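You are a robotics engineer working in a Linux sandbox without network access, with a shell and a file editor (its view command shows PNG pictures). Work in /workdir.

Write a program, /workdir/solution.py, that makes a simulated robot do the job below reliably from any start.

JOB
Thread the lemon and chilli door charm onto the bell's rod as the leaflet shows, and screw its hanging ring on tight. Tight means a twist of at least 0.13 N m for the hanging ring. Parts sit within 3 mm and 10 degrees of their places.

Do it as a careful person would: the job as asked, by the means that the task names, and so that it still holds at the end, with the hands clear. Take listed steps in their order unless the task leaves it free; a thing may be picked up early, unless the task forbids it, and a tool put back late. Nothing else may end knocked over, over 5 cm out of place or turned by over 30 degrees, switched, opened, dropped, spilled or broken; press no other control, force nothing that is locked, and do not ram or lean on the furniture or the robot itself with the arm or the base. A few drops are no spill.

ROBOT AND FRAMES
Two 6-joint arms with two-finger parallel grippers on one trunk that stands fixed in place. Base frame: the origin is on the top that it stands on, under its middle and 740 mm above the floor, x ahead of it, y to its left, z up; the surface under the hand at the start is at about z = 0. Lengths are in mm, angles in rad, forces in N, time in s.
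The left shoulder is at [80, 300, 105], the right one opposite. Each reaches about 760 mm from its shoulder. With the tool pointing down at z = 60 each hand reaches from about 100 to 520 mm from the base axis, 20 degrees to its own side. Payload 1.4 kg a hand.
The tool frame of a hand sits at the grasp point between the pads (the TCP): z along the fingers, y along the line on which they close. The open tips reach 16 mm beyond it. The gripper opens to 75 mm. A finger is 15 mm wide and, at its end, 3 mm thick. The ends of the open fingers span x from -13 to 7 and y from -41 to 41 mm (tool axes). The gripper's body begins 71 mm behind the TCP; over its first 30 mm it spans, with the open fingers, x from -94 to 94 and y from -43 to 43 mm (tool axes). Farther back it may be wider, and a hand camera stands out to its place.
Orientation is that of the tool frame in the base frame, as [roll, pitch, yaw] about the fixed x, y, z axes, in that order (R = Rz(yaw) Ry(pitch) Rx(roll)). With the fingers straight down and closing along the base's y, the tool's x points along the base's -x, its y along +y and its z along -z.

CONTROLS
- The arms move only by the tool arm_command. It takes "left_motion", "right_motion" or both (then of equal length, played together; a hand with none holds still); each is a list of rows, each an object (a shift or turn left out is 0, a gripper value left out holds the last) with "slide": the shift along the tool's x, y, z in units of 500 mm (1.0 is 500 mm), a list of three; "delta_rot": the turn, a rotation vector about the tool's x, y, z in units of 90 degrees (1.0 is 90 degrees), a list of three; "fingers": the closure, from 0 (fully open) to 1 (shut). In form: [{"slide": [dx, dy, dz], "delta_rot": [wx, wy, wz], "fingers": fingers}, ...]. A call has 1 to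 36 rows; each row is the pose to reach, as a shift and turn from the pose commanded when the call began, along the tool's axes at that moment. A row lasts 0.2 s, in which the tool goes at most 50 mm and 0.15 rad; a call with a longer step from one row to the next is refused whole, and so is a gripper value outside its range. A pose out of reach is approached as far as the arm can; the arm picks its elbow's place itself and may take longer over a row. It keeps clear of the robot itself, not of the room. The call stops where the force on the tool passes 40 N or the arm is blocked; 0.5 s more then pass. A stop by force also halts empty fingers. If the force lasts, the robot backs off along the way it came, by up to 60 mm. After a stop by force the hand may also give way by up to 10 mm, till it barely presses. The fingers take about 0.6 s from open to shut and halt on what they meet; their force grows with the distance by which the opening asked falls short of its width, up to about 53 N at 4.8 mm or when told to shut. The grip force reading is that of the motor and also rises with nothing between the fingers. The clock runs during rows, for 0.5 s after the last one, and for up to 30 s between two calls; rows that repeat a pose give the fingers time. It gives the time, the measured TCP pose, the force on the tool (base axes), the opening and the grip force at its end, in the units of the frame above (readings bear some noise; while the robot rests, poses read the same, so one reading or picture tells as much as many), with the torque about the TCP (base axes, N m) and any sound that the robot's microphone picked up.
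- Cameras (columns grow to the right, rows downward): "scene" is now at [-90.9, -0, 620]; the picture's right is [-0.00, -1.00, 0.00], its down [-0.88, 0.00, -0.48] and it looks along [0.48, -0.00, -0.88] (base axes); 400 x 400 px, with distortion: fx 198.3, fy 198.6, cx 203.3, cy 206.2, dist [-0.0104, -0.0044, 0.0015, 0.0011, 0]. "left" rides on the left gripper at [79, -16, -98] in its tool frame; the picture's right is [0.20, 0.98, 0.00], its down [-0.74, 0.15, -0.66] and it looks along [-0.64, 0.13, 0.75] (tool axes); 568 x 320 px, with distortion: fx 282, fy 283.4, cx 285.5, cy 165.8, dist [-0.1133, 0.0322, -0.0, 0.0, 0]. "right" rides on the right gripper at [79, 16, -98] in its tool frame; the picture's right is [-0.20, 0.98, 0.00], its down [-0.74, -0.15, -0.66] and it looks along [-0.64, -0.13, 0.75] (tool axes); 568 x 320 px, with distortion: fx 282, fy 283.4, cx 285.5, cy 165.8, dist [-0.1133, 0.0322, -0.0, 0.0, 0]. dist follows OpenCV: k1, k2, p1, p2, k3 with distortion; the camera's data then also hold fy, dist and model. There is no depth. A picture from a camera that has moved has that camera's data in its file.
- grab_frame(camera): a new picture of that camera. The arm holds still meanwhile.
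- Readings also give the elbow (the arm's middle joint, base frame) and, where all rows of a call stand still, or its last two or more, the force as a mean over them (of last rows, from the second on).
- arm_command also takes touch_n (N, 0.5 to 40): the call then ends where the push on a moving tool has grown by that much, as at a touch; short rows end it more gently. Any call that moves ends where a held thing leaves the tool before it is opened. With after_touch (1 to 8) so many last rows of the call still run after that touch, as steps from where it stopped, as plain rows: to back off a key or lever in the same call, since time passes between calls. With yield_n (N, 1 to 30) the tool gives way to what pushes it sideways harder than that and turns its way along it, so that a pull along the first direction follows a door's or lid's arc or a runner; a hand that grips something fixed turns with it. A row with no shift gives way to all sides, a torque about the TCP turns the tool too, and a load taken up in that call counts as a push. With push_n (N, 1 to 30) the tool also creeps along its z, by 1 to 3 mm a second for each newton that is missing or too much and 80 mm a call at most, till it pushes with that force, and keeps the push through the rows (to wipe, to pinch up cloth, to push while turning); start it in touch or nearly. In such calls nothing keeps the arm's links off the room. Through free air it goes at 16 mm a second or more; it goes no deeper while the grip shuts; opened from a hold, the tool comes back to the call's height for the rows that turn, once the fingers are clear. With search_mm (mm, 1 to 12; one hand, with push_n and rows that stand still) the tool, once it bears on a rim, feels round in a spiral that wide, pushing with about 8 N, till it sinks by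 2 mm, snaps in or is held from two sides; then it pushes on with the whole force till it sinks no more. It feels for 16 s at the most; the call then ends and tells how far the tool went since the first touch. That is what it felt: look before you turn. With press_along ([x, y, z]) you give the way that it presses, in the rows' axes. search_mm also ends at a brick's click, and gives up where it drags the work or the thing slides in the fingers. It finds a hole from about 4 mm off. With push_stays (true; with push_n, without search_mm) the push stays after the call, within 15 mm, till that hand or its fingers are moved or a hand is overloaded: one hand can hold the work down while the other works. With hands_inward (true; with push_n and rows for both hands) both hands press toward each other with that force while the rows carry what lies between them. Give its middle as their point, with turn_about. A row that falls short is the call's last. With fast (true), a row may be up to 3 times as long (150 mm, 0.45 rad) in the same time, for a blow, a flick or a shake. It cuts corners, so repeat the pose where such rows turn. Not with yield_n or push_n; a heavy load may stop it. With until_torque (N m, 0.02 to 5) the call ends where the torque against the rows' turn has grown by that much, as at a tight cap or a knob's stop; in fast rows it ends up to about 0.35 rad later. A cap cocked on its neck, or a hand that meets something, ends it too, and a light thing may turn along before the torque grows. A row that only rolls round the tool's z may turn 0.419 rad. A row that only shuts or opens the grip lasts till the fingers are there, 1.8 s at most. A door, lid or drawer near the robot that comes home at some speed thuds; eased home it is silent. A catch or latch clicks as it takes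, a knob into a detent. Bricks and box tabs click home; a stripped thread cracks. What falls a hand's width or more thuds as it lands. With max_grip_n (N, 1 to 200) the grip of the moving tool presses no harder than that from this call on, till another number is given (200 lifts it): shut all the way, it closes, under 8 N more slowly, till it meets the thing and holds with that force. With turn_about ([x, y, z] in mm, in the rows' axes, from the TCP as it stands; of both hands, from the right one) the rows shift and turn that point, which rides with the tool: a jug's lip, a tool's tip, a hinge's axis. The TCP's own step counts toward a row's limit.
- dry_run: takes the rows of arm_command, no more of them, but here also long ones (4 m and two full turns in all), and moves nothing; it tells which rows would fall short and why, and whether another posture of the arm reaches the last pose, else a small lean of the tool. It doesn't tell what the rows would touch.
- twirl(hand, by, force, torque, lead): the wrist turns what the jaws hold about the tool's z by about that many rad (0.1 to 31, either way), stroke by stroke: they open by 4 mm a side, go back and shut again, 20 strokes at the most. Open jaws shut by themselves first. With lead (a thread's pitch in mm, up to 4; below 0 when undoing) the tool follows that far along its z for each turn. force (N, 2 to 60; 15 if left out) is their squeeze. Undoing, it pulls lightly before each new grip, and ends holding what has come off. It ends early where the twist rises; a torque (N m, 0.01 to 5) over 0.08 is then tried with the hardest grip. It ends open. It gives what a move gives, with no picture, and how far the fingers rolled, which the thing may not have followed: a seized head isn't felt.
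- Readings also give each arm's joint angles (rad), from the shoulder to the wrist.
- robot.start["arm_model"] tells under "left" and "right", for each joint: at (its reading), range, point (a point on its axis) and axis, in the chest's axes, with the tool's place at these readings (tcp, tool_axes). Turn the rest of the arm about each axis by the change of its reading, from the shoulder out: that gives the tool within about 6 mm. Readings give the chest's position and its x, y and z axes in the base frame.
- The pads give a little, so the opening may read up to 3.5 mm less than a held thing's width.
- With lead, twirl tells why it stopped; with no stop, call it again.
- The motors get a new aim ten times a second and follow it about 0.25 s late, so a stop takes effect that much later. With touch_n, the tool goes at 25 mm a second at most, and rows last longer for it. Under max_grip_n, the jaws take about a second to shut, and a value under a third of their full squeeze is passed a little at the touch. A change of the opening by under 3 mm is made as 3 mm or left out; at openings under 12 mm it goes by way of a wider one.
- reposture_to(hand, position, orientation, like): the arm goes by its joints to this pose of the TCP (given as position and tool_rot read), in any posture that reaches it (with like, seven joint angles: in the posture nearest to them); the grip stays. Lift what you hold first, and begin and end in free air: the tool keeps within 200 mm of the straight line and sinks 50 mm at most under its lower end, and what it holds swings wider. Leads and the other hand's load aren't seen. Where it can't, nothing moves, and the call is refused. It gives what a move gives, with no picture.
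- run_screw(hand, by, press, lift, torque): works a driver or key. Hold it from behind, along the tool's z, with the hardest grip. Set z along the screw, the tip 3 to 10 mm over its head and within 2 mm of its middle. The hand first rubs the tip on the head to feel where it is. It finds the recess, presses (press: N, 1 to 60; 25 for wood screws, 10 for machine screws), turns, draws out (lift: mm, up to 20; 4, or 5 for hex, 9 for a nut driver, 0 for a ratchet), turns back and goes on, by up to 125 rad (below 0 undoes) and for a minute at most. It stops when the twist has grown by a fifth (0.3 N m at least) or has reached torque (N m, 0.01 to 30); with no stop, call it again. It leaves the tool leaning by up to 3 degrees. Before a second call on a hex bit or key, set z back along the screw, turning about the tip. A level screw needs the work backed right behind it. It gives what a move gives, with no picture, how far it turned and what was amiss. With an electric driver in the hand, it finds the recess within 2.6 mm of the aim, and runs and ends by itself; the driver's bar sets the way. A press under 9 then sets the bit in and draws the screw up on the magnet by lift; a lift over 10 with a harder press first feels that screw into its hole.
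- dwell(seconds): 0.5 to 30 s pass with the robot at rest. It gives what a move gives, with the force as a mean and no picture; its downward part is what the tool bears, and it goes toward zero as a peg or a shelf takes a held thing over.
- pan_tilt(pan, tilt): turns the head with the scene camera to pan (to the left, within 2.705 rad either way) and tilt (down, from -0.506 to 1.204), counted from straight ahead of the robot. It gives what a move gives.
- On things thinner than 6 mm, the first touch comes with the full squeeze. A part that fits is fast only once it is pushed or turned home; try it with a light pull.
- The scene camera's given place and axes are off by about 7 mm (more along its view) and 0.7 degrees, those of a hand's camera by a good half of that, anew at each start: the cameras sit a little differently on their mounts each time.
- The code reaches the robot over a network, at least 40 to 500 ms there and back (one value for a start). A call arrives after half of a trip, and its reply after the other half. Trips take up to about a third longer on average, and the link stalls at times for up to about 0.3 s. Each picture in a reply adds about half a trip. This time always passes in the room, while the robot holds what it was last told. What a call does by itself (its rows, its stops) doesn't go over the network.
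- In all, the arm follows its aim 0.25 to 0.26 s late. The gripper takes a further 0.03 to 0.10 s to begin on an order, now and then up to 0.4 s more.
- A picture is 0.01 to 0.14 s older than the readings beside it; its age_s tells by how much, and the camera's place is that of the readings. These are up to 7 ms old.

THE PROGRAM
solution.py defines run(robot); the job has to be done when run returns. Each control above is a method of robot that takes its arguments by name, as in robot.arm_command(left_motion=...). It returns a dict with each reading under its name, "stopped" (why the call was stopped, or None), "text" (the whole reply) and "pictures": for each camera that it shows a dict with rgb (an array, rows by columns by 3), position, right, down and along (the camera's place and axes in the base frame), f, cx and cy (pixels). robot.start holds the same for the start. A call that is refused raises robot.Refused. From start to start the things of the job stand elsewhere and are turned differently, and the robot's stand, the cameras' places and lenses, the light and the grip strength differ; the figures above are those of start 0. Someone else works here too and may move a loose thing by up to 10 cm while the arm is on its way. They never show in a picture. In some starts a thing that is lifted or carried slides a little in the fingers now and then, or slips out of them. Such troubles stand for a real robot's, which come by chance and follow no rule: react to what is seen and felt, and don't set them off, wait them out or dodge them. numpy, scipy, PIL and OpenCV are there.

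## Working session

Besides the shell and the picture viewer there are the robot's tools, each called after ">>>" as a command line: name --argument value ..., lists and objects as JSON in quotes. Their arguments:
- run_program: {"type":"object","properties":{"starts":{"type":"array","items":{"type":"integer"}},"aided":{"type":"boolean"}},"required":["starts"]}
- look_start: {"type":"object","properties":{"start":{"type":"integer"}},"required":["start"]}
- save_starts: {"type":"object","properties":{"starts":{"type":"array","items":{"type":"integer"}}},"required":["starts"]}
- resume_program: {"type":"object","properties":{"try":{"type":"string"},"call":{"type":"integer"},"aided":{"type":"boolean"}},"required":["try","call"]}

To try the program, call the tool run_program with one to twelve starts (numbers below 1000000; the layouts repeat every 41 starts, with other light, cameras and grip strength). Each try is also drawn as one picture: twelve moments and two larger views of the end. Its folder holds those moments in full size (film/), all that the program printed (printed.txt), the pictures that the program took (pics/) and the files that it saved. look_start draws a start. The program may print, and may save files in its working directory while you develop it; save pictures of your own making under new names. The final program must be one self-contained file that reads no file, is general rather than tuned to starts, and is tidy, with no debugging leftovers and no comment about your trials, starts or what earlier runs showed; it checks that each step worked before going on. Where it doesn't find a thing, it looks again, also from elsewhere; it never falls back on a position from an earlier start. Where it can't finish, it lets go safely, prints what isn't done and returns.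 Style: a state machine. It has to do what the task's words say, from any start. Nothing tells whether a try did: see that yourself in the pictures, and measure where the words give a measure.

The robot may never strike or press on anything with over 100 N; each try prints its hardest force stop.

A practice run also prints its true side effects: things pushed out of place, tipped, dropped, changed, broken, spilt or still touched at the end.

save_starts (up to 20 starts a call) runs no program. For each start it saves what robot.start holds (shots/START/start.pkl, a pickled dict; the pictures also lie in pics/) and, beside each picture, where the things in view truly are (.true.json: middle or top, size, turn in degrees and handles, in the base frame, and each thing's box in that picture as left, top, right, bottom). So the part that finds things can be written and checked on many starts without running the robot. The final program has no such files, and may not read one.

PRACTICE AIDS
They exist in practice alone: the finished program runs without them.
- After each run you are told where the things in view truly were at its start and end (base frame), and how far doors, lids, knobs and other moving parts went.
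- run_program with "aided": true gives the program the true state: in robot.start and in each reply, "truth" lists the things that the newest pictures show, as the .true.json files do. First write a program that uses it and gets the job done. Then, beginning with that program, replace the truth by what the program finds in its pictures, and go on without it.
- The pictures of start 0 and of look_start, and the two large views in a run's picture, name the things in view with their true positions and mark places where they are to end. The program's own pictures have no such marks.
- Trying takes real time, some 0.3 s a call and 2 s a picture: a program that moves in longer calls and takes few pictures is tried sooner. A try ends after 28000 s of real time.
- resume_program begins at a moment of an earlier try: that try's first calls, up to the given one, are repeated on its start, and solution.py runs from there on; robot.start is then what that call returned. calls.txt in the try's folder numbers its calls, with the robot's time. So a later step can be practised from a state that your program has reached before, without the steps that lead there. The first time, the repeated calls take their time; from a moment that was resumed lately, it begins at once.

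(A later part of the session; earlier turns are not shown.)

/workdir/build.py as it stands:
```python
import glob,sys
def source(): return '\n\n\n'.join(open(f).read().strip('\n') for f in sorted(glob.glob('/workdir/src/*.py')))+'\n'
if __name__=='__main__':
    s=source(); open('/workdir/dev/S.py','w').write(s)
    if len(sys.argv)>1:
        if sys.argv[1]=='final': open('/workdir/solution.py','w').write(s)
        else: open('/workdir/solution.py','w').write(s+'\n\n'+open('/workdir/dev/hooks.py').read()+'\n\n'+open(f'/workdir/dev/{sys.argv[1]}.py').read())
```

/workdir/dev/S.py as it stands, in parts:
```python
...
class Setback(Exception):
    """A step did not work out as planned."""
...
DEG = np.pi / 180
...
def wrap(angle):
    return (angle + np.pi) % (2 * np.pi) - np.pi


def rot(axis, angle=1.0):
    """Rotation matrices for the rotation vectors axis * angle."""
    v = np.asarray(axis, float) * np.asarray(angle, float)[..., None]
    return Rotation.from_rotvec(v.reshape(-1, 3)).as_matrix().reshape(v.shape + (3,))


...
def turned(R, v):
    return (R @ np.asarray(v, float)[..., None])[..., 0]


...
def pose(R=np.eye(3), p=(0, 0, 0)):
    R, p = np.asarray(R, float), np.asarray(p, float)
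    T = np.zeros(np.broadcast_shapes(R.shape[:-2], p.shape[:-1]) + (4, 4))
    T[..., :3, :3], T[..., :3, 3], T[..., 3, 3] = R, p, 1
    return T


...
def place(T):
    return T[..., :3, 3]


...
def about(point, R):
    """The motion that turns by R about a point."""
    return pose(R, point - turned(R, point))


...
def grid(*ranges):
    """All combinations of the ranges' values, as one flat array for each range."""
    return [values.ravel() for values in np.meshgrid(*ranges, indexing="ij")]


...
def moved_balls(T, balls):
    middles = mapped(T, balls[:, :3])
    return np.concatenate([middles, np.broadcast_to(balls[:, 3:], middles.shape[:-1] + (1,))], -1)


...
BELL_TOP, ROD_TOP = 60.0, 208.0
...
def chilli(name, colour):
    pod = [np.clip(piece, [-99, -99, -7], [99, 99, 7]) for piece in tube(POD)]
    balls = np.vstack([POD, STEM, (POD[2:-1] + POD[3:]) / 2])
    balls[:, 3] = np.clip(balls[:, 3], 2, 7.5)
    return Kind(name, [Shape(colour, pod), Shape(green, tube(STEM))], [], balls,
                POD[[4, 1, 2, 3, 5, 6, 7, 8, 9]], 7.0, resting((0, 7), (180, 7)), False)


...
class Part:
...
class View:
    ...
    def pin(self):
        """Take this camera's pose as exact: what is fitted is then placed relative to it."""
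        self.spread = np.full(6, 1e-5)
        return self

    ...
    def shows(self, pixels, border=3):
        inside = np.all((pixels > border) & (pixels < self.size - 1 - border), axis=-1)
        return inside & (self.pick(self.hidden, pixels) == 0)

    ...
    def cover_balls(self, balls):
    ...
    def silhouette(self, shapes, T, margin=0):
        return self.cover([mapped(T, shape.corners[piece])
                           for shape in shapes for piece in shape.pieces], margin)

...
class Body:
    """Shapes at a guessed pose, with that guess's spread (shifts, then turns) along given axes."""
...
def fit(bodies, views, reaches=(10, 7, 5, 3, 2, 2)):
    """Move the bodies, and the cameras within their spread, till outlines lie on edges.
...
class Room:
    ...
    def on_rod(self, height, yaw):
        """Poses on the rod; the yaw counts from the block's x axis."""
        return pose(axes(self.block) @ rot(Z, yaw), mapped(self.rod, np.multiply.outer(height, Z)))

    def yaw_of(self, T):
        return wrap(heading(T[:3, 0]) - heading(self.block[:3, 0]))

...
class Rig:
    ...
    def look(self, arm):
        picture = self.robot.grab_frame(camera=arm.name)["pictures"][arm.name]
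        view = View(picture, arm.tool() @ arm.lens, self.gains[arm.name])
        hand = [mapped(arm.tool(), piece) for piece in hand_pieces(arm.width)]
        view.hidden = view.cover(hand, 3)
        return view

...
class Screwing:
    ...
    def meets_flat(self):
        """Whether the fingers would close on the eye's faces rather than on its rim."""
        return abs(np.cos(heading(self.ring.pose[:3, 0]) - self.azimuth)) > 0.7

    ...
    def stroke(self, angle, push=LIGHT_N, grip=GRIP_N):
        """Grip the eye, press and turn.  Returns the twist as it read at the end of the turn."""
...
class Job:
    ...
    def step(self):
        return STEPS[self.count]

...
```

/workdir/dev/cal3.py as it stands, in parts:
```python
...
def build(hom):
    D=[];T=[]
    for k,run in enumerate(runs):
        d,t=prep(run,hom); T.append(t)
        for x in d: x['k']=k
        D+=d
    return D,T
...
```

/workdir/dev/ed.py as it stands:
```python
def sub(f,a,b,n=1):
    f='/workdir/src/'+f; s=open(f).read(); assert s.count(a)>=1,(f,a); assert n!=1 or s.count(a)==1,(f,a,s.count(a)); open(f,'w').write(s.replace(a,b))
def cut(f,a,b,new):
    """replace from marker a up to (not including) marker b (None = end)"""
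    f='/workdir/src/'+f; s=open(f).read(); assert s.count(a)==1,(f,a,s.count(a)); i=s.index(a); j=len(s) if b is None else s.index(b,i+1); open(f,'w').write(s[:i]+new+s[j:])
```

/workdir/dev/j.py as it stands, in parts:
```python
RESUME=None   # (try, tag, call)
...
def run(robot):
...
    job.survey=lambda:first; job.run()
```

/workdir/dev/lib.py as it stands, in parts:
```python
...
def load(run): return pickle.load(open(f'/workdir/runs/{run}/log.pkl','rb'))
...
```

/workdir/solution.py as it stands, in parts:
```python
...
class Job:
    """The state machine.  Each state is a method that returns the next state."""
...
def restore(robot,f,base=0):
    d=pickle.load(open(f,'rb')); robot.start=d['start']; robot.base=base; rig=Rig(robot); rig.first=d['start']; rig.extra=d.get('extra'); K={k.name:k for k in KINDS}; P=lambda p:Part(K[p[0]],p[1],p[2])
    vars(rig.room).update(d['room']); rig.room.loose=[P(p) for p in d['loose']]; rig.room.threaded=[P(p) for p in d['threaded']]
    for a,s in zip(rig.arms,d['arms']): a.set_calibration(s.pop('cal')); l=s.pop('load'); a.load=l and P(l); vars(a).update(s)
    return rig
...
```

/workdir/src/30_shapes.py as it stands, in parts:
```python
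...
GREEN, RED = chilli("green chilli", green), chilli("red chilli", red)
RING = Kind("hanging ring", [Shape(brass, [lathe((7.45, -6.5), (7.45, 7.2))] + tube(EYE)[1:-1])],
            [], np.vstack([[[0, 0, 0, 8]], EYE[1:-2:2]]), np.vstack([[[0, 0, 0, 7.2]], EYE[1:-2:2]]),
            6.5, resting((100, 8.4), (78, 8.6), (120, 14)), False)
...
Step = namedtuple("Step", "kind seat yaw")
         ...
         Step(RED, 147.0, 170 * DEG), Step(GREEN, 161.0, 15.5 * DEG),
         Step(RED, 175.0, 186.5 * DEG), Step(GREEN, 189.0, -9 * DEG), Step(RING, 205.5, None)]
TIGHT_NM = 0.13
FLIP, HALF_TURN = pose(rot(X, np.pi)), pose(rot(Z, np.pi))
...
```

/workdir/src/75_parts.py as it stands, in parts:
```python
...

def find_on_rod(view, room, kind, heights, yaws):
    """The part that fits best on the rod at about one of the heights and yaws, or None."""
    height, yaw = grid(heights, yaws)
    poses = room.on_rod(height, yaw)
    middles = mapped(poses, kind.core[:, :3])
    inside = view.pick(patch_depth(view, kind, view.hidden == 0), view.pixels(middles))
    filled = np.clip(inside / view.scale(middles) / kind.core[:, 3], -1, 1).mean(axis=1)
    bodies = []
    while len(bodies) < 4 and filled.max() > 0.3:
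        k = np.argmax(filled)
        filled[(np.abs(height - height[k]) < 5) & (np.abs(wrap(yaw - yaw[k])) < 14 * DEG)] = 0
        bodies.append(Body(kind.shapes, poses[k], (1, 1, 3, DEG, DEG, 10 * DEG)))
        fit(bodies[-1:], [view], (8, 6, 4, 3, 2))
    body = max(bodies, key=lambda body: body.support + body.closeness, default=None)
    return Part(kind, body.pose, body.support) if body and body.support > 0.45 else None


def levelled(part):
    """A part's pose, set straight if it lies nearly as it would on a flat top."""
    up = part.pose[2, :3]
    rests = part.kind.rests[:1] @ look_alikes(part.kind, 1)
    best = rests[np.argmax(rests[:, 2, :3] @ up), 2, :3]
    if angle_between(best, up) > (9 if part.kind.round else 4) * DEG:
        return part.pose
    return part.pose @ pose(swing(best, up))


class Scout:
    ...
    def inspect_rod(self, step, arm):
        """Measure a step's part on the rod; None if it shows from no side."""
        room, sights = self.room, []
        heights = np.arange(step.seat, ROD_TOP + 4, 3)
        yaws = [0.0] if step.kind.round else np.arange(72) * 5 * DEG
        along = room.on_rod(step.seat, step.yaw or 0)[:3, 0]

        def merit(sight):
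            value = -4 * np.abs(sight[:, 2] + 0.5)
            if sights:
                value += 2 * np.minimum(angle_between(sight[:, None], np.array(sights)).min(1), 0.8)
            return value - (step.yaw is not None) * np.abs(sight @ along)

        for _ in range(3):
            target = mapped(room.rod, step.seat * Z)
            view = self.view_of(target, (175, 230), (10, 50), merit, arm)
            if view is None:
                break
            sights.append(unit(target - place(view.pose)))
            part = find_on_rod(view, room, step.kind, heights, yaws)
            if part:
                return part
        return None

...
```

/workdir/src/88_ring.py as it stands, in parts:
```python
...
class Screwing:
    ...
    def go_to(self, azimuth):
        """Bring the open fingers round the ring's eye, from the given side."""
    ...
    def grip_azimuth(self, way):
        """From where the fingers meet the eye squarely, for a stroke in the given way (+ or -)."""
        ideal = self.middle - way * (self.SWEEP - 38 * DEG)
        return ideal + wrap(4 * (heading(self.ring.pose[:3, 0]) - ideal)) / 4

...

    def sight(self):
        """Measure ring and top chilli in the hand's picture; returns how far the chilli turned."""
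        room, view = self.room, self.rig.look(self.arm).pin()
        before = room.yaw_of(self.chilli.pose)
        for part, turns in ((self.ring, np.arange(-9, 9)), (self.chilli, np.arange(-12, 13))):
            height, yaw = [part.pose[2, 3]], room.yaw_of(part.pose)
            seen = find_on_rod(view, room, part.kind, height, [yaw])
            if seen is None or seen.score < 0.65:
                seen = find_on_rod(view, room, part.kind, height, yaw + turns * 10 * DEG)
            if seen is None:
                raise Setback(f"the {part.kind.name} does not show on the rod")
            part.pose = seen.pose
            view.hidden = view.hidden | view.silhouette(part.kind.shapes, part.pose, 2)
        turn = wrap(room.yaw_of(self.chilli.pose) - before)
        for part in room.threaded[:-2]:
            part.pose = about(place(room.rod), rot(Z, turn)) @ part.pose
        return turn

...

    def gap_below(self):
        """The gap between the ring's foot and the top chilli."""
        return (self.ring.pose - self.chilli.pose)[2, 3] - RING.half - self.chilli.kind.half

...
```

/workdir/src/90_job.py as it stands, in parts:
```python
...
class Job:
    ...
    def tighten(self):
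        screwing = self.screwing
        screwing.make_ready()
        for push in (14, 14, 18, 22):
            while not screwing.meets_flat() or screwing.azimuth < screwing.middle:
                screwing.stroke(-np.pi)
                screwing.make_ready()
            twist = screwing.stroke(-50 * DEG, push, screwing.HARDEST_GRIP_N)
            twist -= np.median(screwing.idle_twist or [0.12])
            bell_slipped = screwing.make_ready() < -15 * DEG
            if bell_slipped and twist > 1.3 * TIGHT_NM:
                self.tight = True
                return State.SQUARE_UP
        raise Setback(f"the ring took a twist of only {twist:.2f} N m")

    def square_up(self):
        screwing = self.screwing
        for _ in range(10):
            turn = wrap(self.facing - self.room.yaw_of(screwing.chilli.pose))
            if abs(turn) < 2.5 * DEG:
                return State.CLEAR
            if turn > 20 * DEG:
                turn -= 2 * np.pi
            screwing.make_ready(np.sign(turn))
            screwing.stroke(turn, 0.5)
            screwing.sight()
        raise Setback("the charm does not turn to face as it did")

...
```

>>> resume_program --try "017_start10" --call 292 --aided true

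```text
start 10: the program ran to its end; ended at 680 s after 0 calls; force stops 0; side effects: charm ring is still touched; picture: runs/025_start10/film.png
truly, at the start (base frame, mm): coal bead middle [229.0, 249.0, 18.0], turned 174.0 degrees; resin lemon middle [228.0, 185.0, 35.0], turned -57.0 degrees; resin chilli middle [192.0, -208.0, 11.0], turned -84.0 degrees; resin chilli middle [321.0, -209.0, 11.0], turned -95.0 degrees; resin chilli middle [231.0, -211.0, 11.0], turned 86.0 degrees; resin chilli middle [278.0, -209.0, 11.0], turned -86.0 degrees; resin chilli middle [360.0, -211.0, 11.0], turned 94.0 degrees; hanging ring middle [190.0, 96.0, 11.0], turned 129.0 degrees; chilli tray middle [276.0, -210.0, 6.0], turned -90.0 degrees; lemon board middle [246.0, 190.0, 12.0], turned -90.0 degrees; charm leaflet middle [547.0, 90.0, 133.0], turned -93.0 degrees; bell rod middle [236.0, -10.0, 114.0], turned -90.0 degrees; threading block middle [236.0, -10.0, 14.0], turned -90.0 degrees
truly, at the end (base frame, mm): resin chilli middle [234.0, -6.0, 147.0], turned 79.0 degrees; resin chilli middle [238.0, -14.0, 189.0], turned -102.0 degrees; resin chilli middle [234.0, -7.0, 175.0], turned 95.0 degrees; resin chilli middle [239.0, -13.0, 161.0], turned -78.0 degrees; hanging ring middle [235.0, -10.0, 237.0], turned 85.0 degrees; bell rod middle [236.0, -10.0, 114.0], turned -90.0 degrees; threading block middle [236.0, -10.0, 14.0], turned -90.0 degrees; chilli tray middle [276.0, -210.0, 6.0], turned -90.0 degrees; lemon board middle [246.0, 190.0, 12.0], turned -90.0 degrees; charm leaflet middle [547.0, 90.0, 133.0], turned -93.0 degrees
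Traceback (most recent call last):
  File "solution.py", line 2441, in run
    try: f(r)
         ~^^^
  File "solution.py", line 2536, in run
    job=Job(robot); job.rig.first=robot.start
  File "solution.py", line 2182, in __init__
    self.rig = Rig(robot)
               ~~~^^^^^^^
  File "solution.py", line 998, in __init__
    self.arms = [Arm("left", robot.start), Arm("right", robot.start)]
                 ~~~^^^^^^^^^^^^^^^^^^^^^
  File "solution.py", line 186, in __init__
    self.mount = inverse(self.read) @ camera_pose(start["pictures"][name])
                                                  ~~~~~~~~~~~~~~~~~^^^^^^
KeyError: 'left'

calls 0 t 680.2 real 0 cpu 1
```

```bash
cd /workdir && python - <<'E'
s=open('dev/j.py').read()
s=s.replace("""    job=Job(robot); job.rig.first=robot.start
    if not RESUME: return job.run()
    job.rig=rig=restore(robot,f'/workdir/runs/{RESUME[0]}/state_{RESUME[1]}.pkl',RESUME[2]); job.room=rig.room;""","""    if not RESUME: job=Job(robot); job.rig.first=robot.start; return job.run()
    rig=restore(robot,f'/workdir/runs/{RESUME[0]}/state_{RESUME[1]}.pkl',RESUME[2]); job=Job(robot); job.rig=rig; job.room=rig.room;""")
open('dev/j.py','w').write(s)
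E
cat > mk.sh <<'E'
#!/bin/sh
# dev build; optional argument: the RESUME tuple
cd /workdir; { echo "RESUME=${1:-None}"; tail -n +2 dev/j.py; } > dev/jr.py; python build.py jr; python -c "import solution"
E
chmod +x mk.sh; ./mk.sh "('017_start10',8,292,dict(state='THREAD',arm='left',count=7,descent=Descent(0,None,17.0)))"; tail -8 solution.py; ls src
```

```text
    if len(heights)>1 or p is None or (kind is RING and len(SHEET)%4==0) or len(yaws)>1: sheet([draw(view,[(kind.shapes,p.pose)] if p else [],mapped(room.rod,heights[0]*Z),62,280)],f'{kind.name[:5]} {p and round(p.score,2)}')
    return p
@recorded
def run(robot):
    if not RESUME: job=Job(robot); job.rig.first=robot.start; return job.run()
    rig=restore(robot,f'/workdir/runs/{RESUME[0]}/state_{RESUME[1]}.pkl',RESUME[2]); job=Job(robot); job.rig=rig; job.room=rig.room; job.scout=Scout(rig); job.hands=Hands(rig,job.scout)
    d=dict(rig.extra or {}); d.update(RESUME[3] if len(RESUME)>3 else {}); first=State[d.pop('state')]; a=d.pop('arm'); job.reach=a and Reach(rig.arms[a=='right'],None,None,None,None); vars(job).update(d)
    job.survey=lambda:first; job.run()
00_head.py
10_geom.py
20_arm.py
30_shapes.py
40_vision.py
50_room.py
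60_rig.py
70_survey.py
75_parts.py
80_plan.py
85_hands.py
88_ring.py
90_job.py
```

>>> resume_program --try "017_start10" --call 292 --aided true

```text
start 10: the program ran to its end; ended at 789 s after 63 calls; force stops 0; side effects: none; picture: runs/026_start10/film.png
truly, at the start (base frame, mm): coal bead middle [229.0, 249.0, 18.0], turned 174.0 degrees; resin lemon middle [228.0, 185.0, 35.0], turned -57.0 degrees; resin chilli middle [192.0, -208.0, 11.0], turned -84.0 degrees; resin chilli middle [321.0, -209.0, 11.0], turned -95.0 degrees; resin chilli middle [231.0, -211.0, 11.0], turned 86.0 degrees; resin chilli middle [278.0, -209.0, 11.0], turned -86.0 degrees; resin chilli middle [360.0, -211.0, 11.0], turned 94.0 degrees; hanging ring middle [190.0, 96.0, 11.0], turned 129.0 degrees; chilli tray middle [276.0, -210.0, 6.0], turned -90.0 degrees; lemon board middle [246.0, 190.0, 12.0], turned -90.0 degrees; charm leaflet middle [547.0, 90.0, 133.0], turned -93.0 degrees; bell rod middle [236.0, -10.0, 114.0], turned -90.0 degrees; threading block middle [236.0, -10.0, 14.0], turned -90.0 degrees
truly, at the end (base frame, mm): resin lemon middle [237.0, -10.0, 101.0], turned -156.0 degrees; resin chilli middle [239.0, -13.0, 133.0], turned -91.0 degrees; resin chilli middle [235.0, -6.0, 147.0], turned 79.0 degrees; resin chilli middle [238.0, -14.0, 189.0], turned -102.0 degrees; resin chilli middle [234.0, -7.0, 175.0], turned 95.0 degrees; resin chilli middle [239.0, -13.0, 161.0], turned -78.0 degrees; hanging ring middle [236.0, -10.0, 221.0], turned 84.0 degrees; chilli tray middle [276.0, -210.0, 6.0], turned -90.0 degrees; lemon board middle [246.0, 190.0, 12.0], turned -90.0 degrees
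9.0 84.0 0 [-102, 95, -78, 79] -90.0
  705 #303 run_down FAILED 
RUN_DOWN: the green chilli does not show on the rod
  708 #304 recover [2s cpu 0] 
   ring 199.9 gap 3.9 yaw 85 az -35 xy [236.6  -8.4] chilli -99 turn None | 199.0 84.0 0 [-102, 95, -78, 79] -90.0
  713 #308 run_down FAILED 
RUN_DOWN: the green chilli does not show on the rod
  715 #309 recover [2s cpu 0] 
   ring 200.1 gap 4.1 yaw 85 az -35 xy [236.8  -8.4] chilli -99 turn None | 199.0 84.0 0 [-102, 95, -78, 79] -90.0
  720 #313 run_down FAILED 
RUN_DOWN: the green chilli does not show on the rod
  722 #314 recover [2s cpu 0] 
   ring 199.6 gap 3.6 yaw 84 az -35 xy [236.8  -8.6] chilli -99 turn None | 199.0 84.0 0 [-102, 95, -78, 79] -90.0
  728 #318 run_down FAILED 
RUN_DOWN: the green chilli does not show on the rod
  730 #319 recover [2s cpu 0] 
   ring 199.6 gap 3.6 yaw 84 az -36 xy [236.9  -8.7] chilli -99 turn None | 199.0 84.0 0 [-102, 95, -78, 79] -90.0
  736 #323 run_down FAILED 
RUN_DOWN: the green chilli does not show on the rod
  738 #324 recover [2s cpu 0] 
   ring 199.7 gap 3.7 yaw 85 az -35 xy [237.2  -8.5] chilli -99 turn None | 199.0 84.0 0 [-102, 95, -78, 79] -90.0
  743 #328 run_down FAILED 
RUN_DOWN: the green chilli does not show on the rod
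  745 #329 recover [2s cpu 0] 
   ring 200.1 gap 4.1 yaw 85 az -35 xy [236.8  -8.4] chilli -99 turn None | 199.0 84.0 0 [-102, 95, -78, 79] -90.0
  751 #333 run_down FAILED 
RUN_DOWN: the green chilli does not show on the rod
  753 #334 recover [2s cpu 0] 
   ring 199.6 gap 3.6 yaw 84 az -35 xy [237.3  -8.2] chilli -99 turn None | 199.0 84.0 0 [-102, 95, -78, 79] -90.0
  758 #338 run_down FAILED 
RUN_DOWN: the green chilli does not show on the rod
  760 #339 recover [2s cpu 0] 
   ring 199.2 gap 3.2 yaw 84 az -35 xy [236.9  -8.9] chilli -99 turn None | 199.0 84.0 0 [-102, 95, -78, 79] -90.0
  766 #343 run_down FAILED 
RUN_DOWN: the green chilli does not show on the rod
  768 #344 recover [2s cpu 0] 
   ring 199.6 gap 3.6 yaw 84 az -35 xy [236.8  -8.6] chilli -99 turn None | 199.0 84.0 0 [-102, 95, -78, 79] -90.0
  774 #348 run_down FAILED 
RUN_DOWN: the green chilli does not show on the rod
  776 #349 recover [2s cpu 0] 
   ring 199.5 gap 3.5 yaw 84 az -35 xy [237.3  -8.7] chilli -99 turn None | 199.0 84.0 0 [-102, 95, -78, 79] -90.0
  781 #353 run_down FAILED 
RUN_DOWN: the green chilli does not show on the rod
  781 #353 give_up [0s cpu 0] 
Not done: the ring is not tight
  789 #355 clear [8s cpu 0] 
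calls 63 t 789.2 real 88 cpu 3
```

View /workdir/runs/026_start10/sheet0.png

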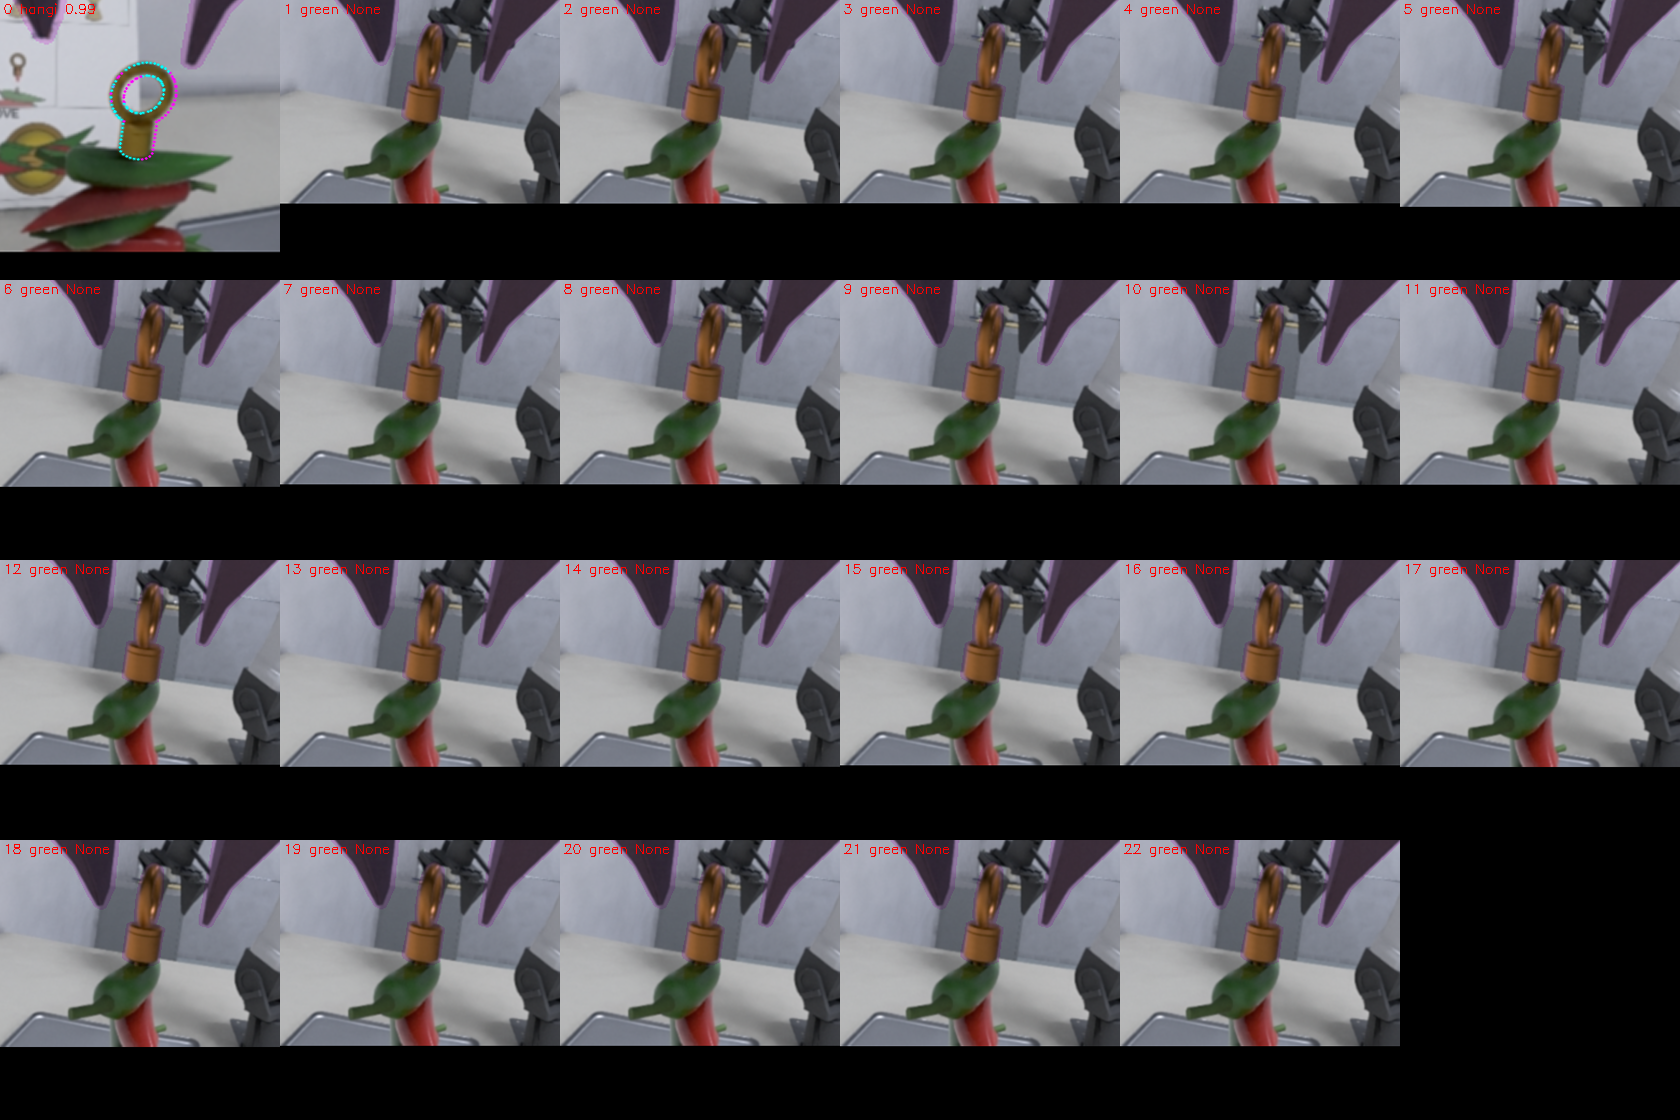

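```bash
cd /workdir/dev && python - <<'E'
from ed import *
cut('75_parts.py','def find_on_rod','def levelled','''def find_on_rod(view, room, kind, heights, yaws):
    """The part that fits best on the rod at about one of the heights and yaws, or None."""
    height, yaw = grid(heights, yaws)
    poses = room.on_rod(height, yaw)
    like = np.where(view.hidden, 0, np.sign(kind.shapes[0].colour(view.image) - 0.4))
    overlap = np.array([like[view.cover_balls(balls) > 0].sum()
                        for balls in moved_balls(poses, kind.balls * [1, 1, 1, 0.75])])
    bodies = []
    while len(bodies) < 4 and overlap.max() > 0:
        k = np.argmax(overlap)
        overlap[(np.abs(height - height[k]) < 5) & (np.abs(wrap(yaw - yaw[k])) < 14 * DEG)] = 0
        bodies.append(Body(kind.shapes, poses[k], (1, 1, 3, DEG, DEG, 10 * DEG)))
        fit(bodies[-1:], [view], (8, 6, 4, 3, 2))
    body = max(bodies, key=lambda body: body.support + body.closeness, default=None)
    return Part(kind, body.pose, body.support) if body and body.support > 0.45 else None


''')
sub('75_parts.py','''np.arange(step.seat, ROD_TOP + 4, 3)
        yaws = [0.0] if step.kind.round else np.arange(72) * 5 * DEG''','''np.arange(step.seat, ROD_TOP + 4, 4)
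        yaws = [0.0] if step.kind.round else np.arange(45) * 8 * DEG''')
cut('88_ring.py','    def sight(self)','    def gap_below','''    def measure(self, view, part):
        """Find a threaded part anew, where it was or else turned; returns whether it shows."""
        room = self.room
        height, yaw = [part.pose[2, 3]], room.yaw_of(part.pose)
        seen = find_on_rod(view, room, part.kind, height, [yaw])
        if seen is None or seen.score < 0.65:
            turns = np.arange(-9, 9) if part is self.ring else np.arange(-18, 18)
            seen = find_on_rod(view, room, part.kind, height, yaw + turns * 10 * DEG)
        if seen:
            part.pose = seen.pose
            view.hidden = view.hidden | view.silhouette(part.kind.shapes, part.pose, 2)
        return seen is not None

    def sight(self):
        """Measure ring and top chilli with the hand's camera; returns how far the charm turned."""
        room, before = self.room, self.room.yaw_of(self.chilli.pose)
        for aside in (None, 0, 25 * DEG, -25 * DEG):
            if aside is not None:
                self.go_to(self.middle + aside)
            view = self.rig.look(self.arm).pin()
            if self.measure(view, self.ring) and self.measure(view, self.chilli):
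                turn = wrap(room.yaw_of(self.chilli.pose) - before)
                for part in room.threaded[:-2]:
                    part.pose = about(place(room.rod), rot(Z, turn)) @ part.pose
                return turn
        raise Setback("the ring and the top chilli don't show on the rod")

    def make_ready(self, way=-1):
        """Go where the next stroke begins; returns how far the charm turned since the last look."""
        self.go_to(self.grip_azimuth(way))
        turn = self.sight()
        if abs(self.grip_azimuth(way) - self.azimuth) > 10 * DEG:
            self.go_to(self.grip_azimuth(way))
        return turn

''')
E
cd .. && ./mk.sh "('017_start10',8,292,dict(state='THREAD',arm='left',count=7,descent=Descent(0,None,17.0)))"
```

```text
(no output)
```

>>> resume_program --try "017_start10" --call 292 --aided true

```text
start 10: the program ran to its end; ended at 1108 s after 204 calls; force stops 0; side effects: none; picture: runs/027_start10/film.png
truly, at the start (base frame, mm): coal bead middle [229.0, 249.0, 18.0], turned 174.0 degrees; resin lemon middle [228.0, 185.0, 35.0], turned -57.0 degrees; resin chilli middle [192.0, -208.0, 11.0], turned -84.0 degrees; resin chilli middle [321.0, -209.0, 11.0], turned -95.0 degrees; resin chilli middle [231.0, -211.0, 11.0], turned 86.0 degrees; resin chilli middle [278.0, -209.0, 11.0], turned -86.0 degrees; resin chilli middle [360.0, -211.0, 11.0], turned 94.0 degrees; hanging ring middle [190.0, 96.0, 11.0], turned 129.0 degrees; chilli tray middle [276.0, -210.0, 6.0], turned -90.0 degrees; lemon board middle [246.0, 190.0, 12.0], turned -90.0 degrees; charm leaflet middle [547.0, 90.0, 133.0], turned -93.0 degrees; bell rod middle [236.0, -10.0, 114.0], turned -90.0 degrees;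 threading block middle [236.0, -10.0, 14.0], turned -90.0 degrees
truly, at the end (base frame, mm): resin lemon middle [237.0, -10.0, 101.0], turned -150.0 degrees; resin chilli middle [239.0, -14.0, 133.0], turned -85.0 degrees; resin chilli middle [235.0, -6.0, 147.0], turned 84.0 degrees; resin chilli middle [238.0, -15.0, 189.0], turned -99.0 degrees; resin chilli middle [234.0, -7.0, 175.0], turned 100.0 degrees; resin chilli middle [240.0, -13.0, 161.0], turned -73.0 degrees; hanging ring middle [236.0, -11.0, 217.0], turned -5.0 degrees; chilli tray middle [276.0, -210.0, 6.0], turned -90.0 degrees; lemon board middle [246.0, 190.0, 12.0], turned -90.0 degrees
88, -86, 71] -98.0
   stroke [-3.14] twist 0.13
   ring 197.5 gap 0.6 yaw 74 az 48 xy [236.4  -8.8] chilli -111 turn -1 | 196.0 -105.0 0 [-111, 87, -86, 70] -98.0
   stroke [-3.14] twist 0.06
   ring 197.3 gap 0.5 yaw -18 az 41 xy [236.3  -9.2] chilli -112 turn -1 | 196.0 162.0 0 [-112, 86, -87, 70] -99.0
   stroke [-3.14] twist 0.15
   ring 197.1 gap 0.4 yaw -106 az 46 xy [236.4  -8.9] chilli -114 turn -2 | 196.0 75.0 0 [-115, 84, -89, 68] -100.0
   stroke [-3.14] twist 0.14
   ring 196.7 gap 0.8 yaw 167 az 43 xy [236.3  -9.6] chilli -161 turn -47 | 196.0 -13.0 0 [-165, 34, -139, 18, -152] -150.0
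  980 #429 run_down [283s cpu 5] 
   ring 196.8 gap 0.9 yaw 168 az 48 xy [236.5  -9.1] chilli -161 turn 0 | 196.0 -13.0 0 [-165, 34, -139, 18, -152] -150.0
   stroke [ -0.87  14.   200.  ] twist 0.39
   ring 197.0 gap 0.7 yaw 119 az -2 xy [237.1  -8.2] chilli -173 turn -11 | 196.0 -61.0 0 [-175, 24, -149, 8, -161] -159.0
   stroke [-3.14] twist 0.19
   ring 196.7 gap 0.0 yaw 77 az 0 xy [237.1  -9. ] chilli 146 turn -42 | 196.0 -103.0 0 [143, -18, 169, -34, 157] 159.0
   stroke [-3.14] twist 0.07
   ring 196.8 gap 0.3 yaw -8 az 45 xy [236.4  -8.9] chilli 59 turn -87 | 196.0 171.0 0 [58, -103, 84, -119] 74.0
   stroke [-3.14] twist 0.19
   ring 196.5 gap 0.5 yaw -14 az 45 xy [236.1  -9.4] chilli 53 turn -6 | 196.0 165.0 0 [51, -110, 77, -126] 67.0
   stroke [ -0.87  14.   200.  ] twist 0.6
   ring 196.7 gap 0.4 yaw -63 az -4 xy [236.5  -8.6] chilli 25 turn -28 | 196.0 117.0 0 [23, -138, 49, -154] 39.0
 1064 #470 tighten [84s cpu 2] 
   ring 196.8 gap 0.3 yaw -63 az -3 xy [237.   -8.4] chilli 24 turn -1 | 196.0 117.0 0 [23, -138, 49, -154] 39.0
   stroke [-2.16  0.5 ] twist 0.18
   ring 196.7 gap 0.2 yaw -104 az -45 xy [237.3  -8.8] chilli -17 turn -41 | 196.0 76.0 0 [-17, -179, 8, 166] -1.0
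   ring 197.1 gap -0.4 yaw -106 az 47 xy [236.4  -9.1] chilli -15 turn 2 | 196.0 76.0 0 [-17, -179, 8, 166, -4] -1.0
   stroke [-1.42  0.5 ] twist 0.15
   ring 196.5 gap -0.7 yaw 179 az -35 xy [237.1  -9.3] chilli -90 turn -75 | 196.0 2.0 0 [-92, 107, -66, 91, -78] -76.0
   ring 196.3 gap -0.7 yaw 177 az -31 xy [236.6  -9.2] chilli -90 turn 0 | 196.0 2.0 0 [-92, 107, -66, 91, -78] -76.0
   stroke [-0.14  0.5 ] twist 0.17
   ring 196.2 gap -0.8 yaw 172 az -39 xy [236.2  -9.5] chilli -97 turn -7 | 196.0 -5.0 0 [-99, 100, -73, 84, -85] -83.0
 1100 #494 square_up [36s cpu 2] 
The charm is threaded and its ring is tight.
 1108 #496 clear [8s cpu 0] 
calls 204 t 1108.2 real 899 cpu 9
```

```bash
cd /workdir && cut -c1-200 runs/027_start10/printed.txt
```

```text
  685 #296 thread [5s cpu 0] 
  697 #299 check [12s cpu 0] hangi [237.  -8. 221.] err [0.7 2.  0.1] tilt 0/0 yaw -180 0.98 z 206.5 yaw -4.6 rod [236.0, -10.0, 114.0] y-90.0 t0
   ring 199.7 gap 2.6 yaw -95 az -34 xy [236.6  -8.5] chilli -100 turn -1 | 199.0 85.0 0 [-102, 96, -78, 79] -90.0
   stroke [-3.14] twist 0.19
   ring 200.1 gap 3.4 yaw -106 az 45 xy [236.1  -8.4] chilli -101 turn -1 | 199.0 75.0 0 [-102, 96, -77, 79] -90.0
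   stroke [-3.14] twist 0.08
   ring 200.0 gap 3.1 yaw 167 az 45 xy [236.4  -8.4] chilli -102 turn -1 | 199.0 -14.0 0 [-103, 95, -78, 79] -91.0
   stroke [-3.14] twist 0.09
   ring 199.6 gap 2.7 yaw 73 az 47 xy [236.9  -8.7] chilli -104 turn -2 | 199.0 -105.0 0 [-104, 93, -80, 77] -92.0
   stroke [-3.14] twist 0.18
   ring 199.4 gap 2.7 yaw -17 az 41 xy [236.7  -9. ] chilli -104 turn 0 | 198.0 163.0 0 [-105, 93, -80, 76] -93.0
   stroke [-3.14] twist 0.12
   ring 199.5 gap 2.6 yaw -106 az 47 xy [236.4  -9.1] chilli -105 turn -1 | 198.0 75.0 0 [-106, 92, -81, 76] -93.0
   stroke [-3.14] twist 0.07
   ring 199.3 gap 2.3 yaw 163 az 42 xy [236.4  -9.2] chilli -105 turn 0 | 198.0 -17.0 0 [-106, 92, -81, 75] -94.0
   stroke [-3.14] twist 0.04
   ring 198.9 gap 2.2 yaw 73 az 47 xy [236.2  -9. ] chilli -107 turn -2 | 198.0 -105.0 0 [-107, 91, -82, 75] -94.0
   stroke [-3.14] twist 0.1
   ring 198.5 gap 1.9 yaw -16 az 41 xy [236.4  -9.1] chilli -107 turn 0 | 198.0 163.0 0 [-107, 91, -82, 74] -95.0
   stroke [-3.14] twist 0.09
   ring 198.9 gap 1.7 yaw -107 az 48 xy [236.4  -8.7] chilli -107 turn 0 | 197.0 75.0 0 [-108, 90, -83, 74] -95.0
   stroke [-3.14] twist 0.07
   ring 198.4 gap 1.5 yaw 162 az 41 xy [236.3  -9.1] chilli -108 turn -1 | 197.0 -18.0 0 [-109, 89, -84, 73] -96.0
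   stroke [-3.14] twist 0.07
   ring 198.4 gap 1.4 yaw 73 az 47 xy [236.3  -9. ] chilli -108 turn 0 | 197.0 -105.0 0 [-109, 89, -84, 73] -96.0
   stroke [-3.14] twist 0.1
   ring 197.8 gap 1.2 yaw -17 az 41 xy [236.1  -9.2] chilli -108 turn 0 | 197.0 163.0 0 [-109, 88, -85, 72] -97.0
   stroke [-3.14] twist 0.15
   ring 197.8 gap 0.9 yaw -108 az 48 xy [237.   -8.2] chilli -109 turn 0 | 197.0 75.0 0 [-110, 88, -85, 71] -98.0
   stroke [-3.14] twist 0.1
   ring 197.5 gap 0.8 yaw 163 az 40 xy [236.3  -9. ] chilli -109 turn -1 | 196.0 -18.0 0 [-110, 88, -86, 71] -98.0
   stroke [-3.14] twist 0.13
   ring 197.5 gap 0.6 yaw 74 az 48 xy [236.4  -8.8] chilli -111 turn -1 | 196.0 -105.0 0 [-111, 87, -86, 70] -98.0
   stroke [-3.14] twist 0.06
   ring 197.3 gap 0.5 yaw -18 az 41 xy [236.3  -9.2] chilli -112 turn -1 | 196.0 162.0 0 [-112, 86, -87, 70] -99.0
   stroke [-3.14] twist 0.15
   ring 197.1 gap 0.4 yaw -106 az 46 xy [236.4  -8.9] chilli -114 turn -2 | 196.0 75.0 0 [-115, 84, -89, 68] -100.0
   stroke [-3.14] twist 0.14
   ring 196.7 gap 0.8 yaw 167 az 43 xy [236.3  -9.6] chilli -161 turn -47 | 196.0 -13.0 0 [-165, 34, -139, 18, -152] -150.0
  980 #429 run_down [283s cpu 5] 
   ring 196.8 gap 0.9 yaw 168 az 48 xy [236.5  -9.1] chilli -161 turn 0 | 196.0 -13.0 0 [-165, 34, -139, 18, -152] -150.0
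   stroke [ -0.87  14.   200.  ] twist 0.39
   ring 197.0 gap 0.7 yaw 119 az -2 xy [237.1  -8.2] chilli -173 turn -11 | 196.0 -61.0 0 [-175, 24, -149, 8, -161] -159.0
   stroke [-3.14] twist 0.19
   ring 196.7 gap 0.0 yaw 77 az 0 xy [237.1  -9. ] chilli 146 turn -42 | 196.0 -103.0 0 [143, -18, 169, -34, 157] 159.0
   stroke [-3.14] twist 0.07
   ring 196.8 gap 0.3 yaw -8 az 45 xy [236.4  -8.9] chilli 59 turn -87 | 196.0 171.0 0 [58, -103, 84, -119] 74.0
   stroke [-3.14] twist 0.19
   ring 196.5 gap 0.5 yaw -14 az 45 xy [236.1  -9.4] chilli 53 turn -6 | 196.0 165.0 0 [51, -110, 77, -126] 67.0
   stroke [ -0.87  14.   200.  ] twist 0.6
   ring 196.7 gap 0.4 yaw -63 az -4 xy [236.5  -8.6] chilli 25 turn -28 | 196.0 117.0 0 [23, -138, 49, -154] 39.0
 1064 #470 tighten [84s cpu 2] 
   ring 196.8 gap 0.3 yaw -63 az -3 xy [237.   -8.4] chilli 24 turn -1 | 196.0 117.0 0 [23, -138, 49, -154] 39.0
   stroke [-2.16  0.5 ] twist 0.18
   ring 196.7 gap 0.2 yaw -104 az -45 xy [237.3  -8.8] chilli -17 turn -41 | 196.0 76.0 0 [-17, -179, 8, 166] -1.0
   ring 197.1 gap -0.4 yaw -106 az 47 xy [236.4  -9.1] chilli -15 turn 2 | 196.0 76.0 0 [-17, -179, 8, 166, -4] -1.0
   stroke [-1.42  0.5 ] twist 0.15
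   ring 196.5 gap -0.7 yaw 179 az -35 xy [237.1  -9.3] chilli -90 turn -75 | 196.0 2.0 0 [-92, 107, -66, 91, -78] -76.0
   ring 196.3 gap -0.7 yaw 177 az -31 xy [236.6  -9.2] chilli -90 turn 0 | 196.0 2.0 0 [-92, 107, -66, 91, -78] -76.0
   stroke [-0.14  0.5 ] twist 0.17
   ring 196.2 gap -0.8 yaw 172 az -39 xy [236.2  -9.5] chilli -97 turn -7 | 196.0 -5.0 0 [-99, 100, -73, 84, -85] -83.0
 1100 #494 square_up [36s cpu 2] 
The charm is threaded and its ring is tight.
 1108 #496 clear [8s cpu 0] 
calls 204 t 1108.2 real 899 cpu 9
```

```bash
cd /workdir/dev && python - <<'E'
from ed import *
from lib import load
L=load('027_start10'); print({str(v) for n,k,x in L['log'] for a,v in x.items() if ('sound' in a or 'heard' in a)}, {a for n,k,x in L['log'] for a in x})
sub('30_shapes.py','''Step(GREEN, 189.0, -9 * DEG), Step(RING, 205.5, None)]
''','''Step(GREEN, 189.0, -7 * DEG), Step(RING, 205.5, None)]
RING_DRAG = -3 * DEG                  # how far the ring takes the top chilli along as it seats
''')
sub('90_job.py','''        for push in (14, 14, 18, 22):
            while not screwing.meets_flat() or screwing.azimuth < screwing.middle:''','''        for push in (12, 12, 16, 20):
            while not screwing.meets_flat() or screwing.azimuth < screwing.middle + 25 * DEG:''')
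sub('90_job.py','screwing.stroke(-50 * DEG, push','screwing.stroke(-80 * DEG, push')
sub('90_job.py','''wrap(self.facing - self.room.yaw_of(screwing.chilli.pose))
            if abs(turn) < 2.5 * DEG:''','''wrap(self.facing + RING_DRAG - self.room.yaw_of(screwing.chilli.pose))
            if abs(turn) < 2 * DEG:''')
E
cd .. && ./mk.sh
```

```text
set() {'left_joint angles', 'right_tool_rot', "left joints allow a turn about the tool's z of", 'right_wrist_force', 'left_tool_rot', 'chest position', 'right_position', 'stopped', 'chest axes', 'left_gripper_force', "right joints allow a turn about the tool's z of", 'right_wrist_torque', 'right_mean force', 'taken', 'left_position', 'right_joint angles', 'right_gripper_force', 'left_wrist_torque', 'left_wrist_force', 'text', 'head pan, tilt', 'pictures', 'left_mean force', 'left_width', 'left_elbow', 'right_elbow', 't', 'truth', 'right_width'}
```

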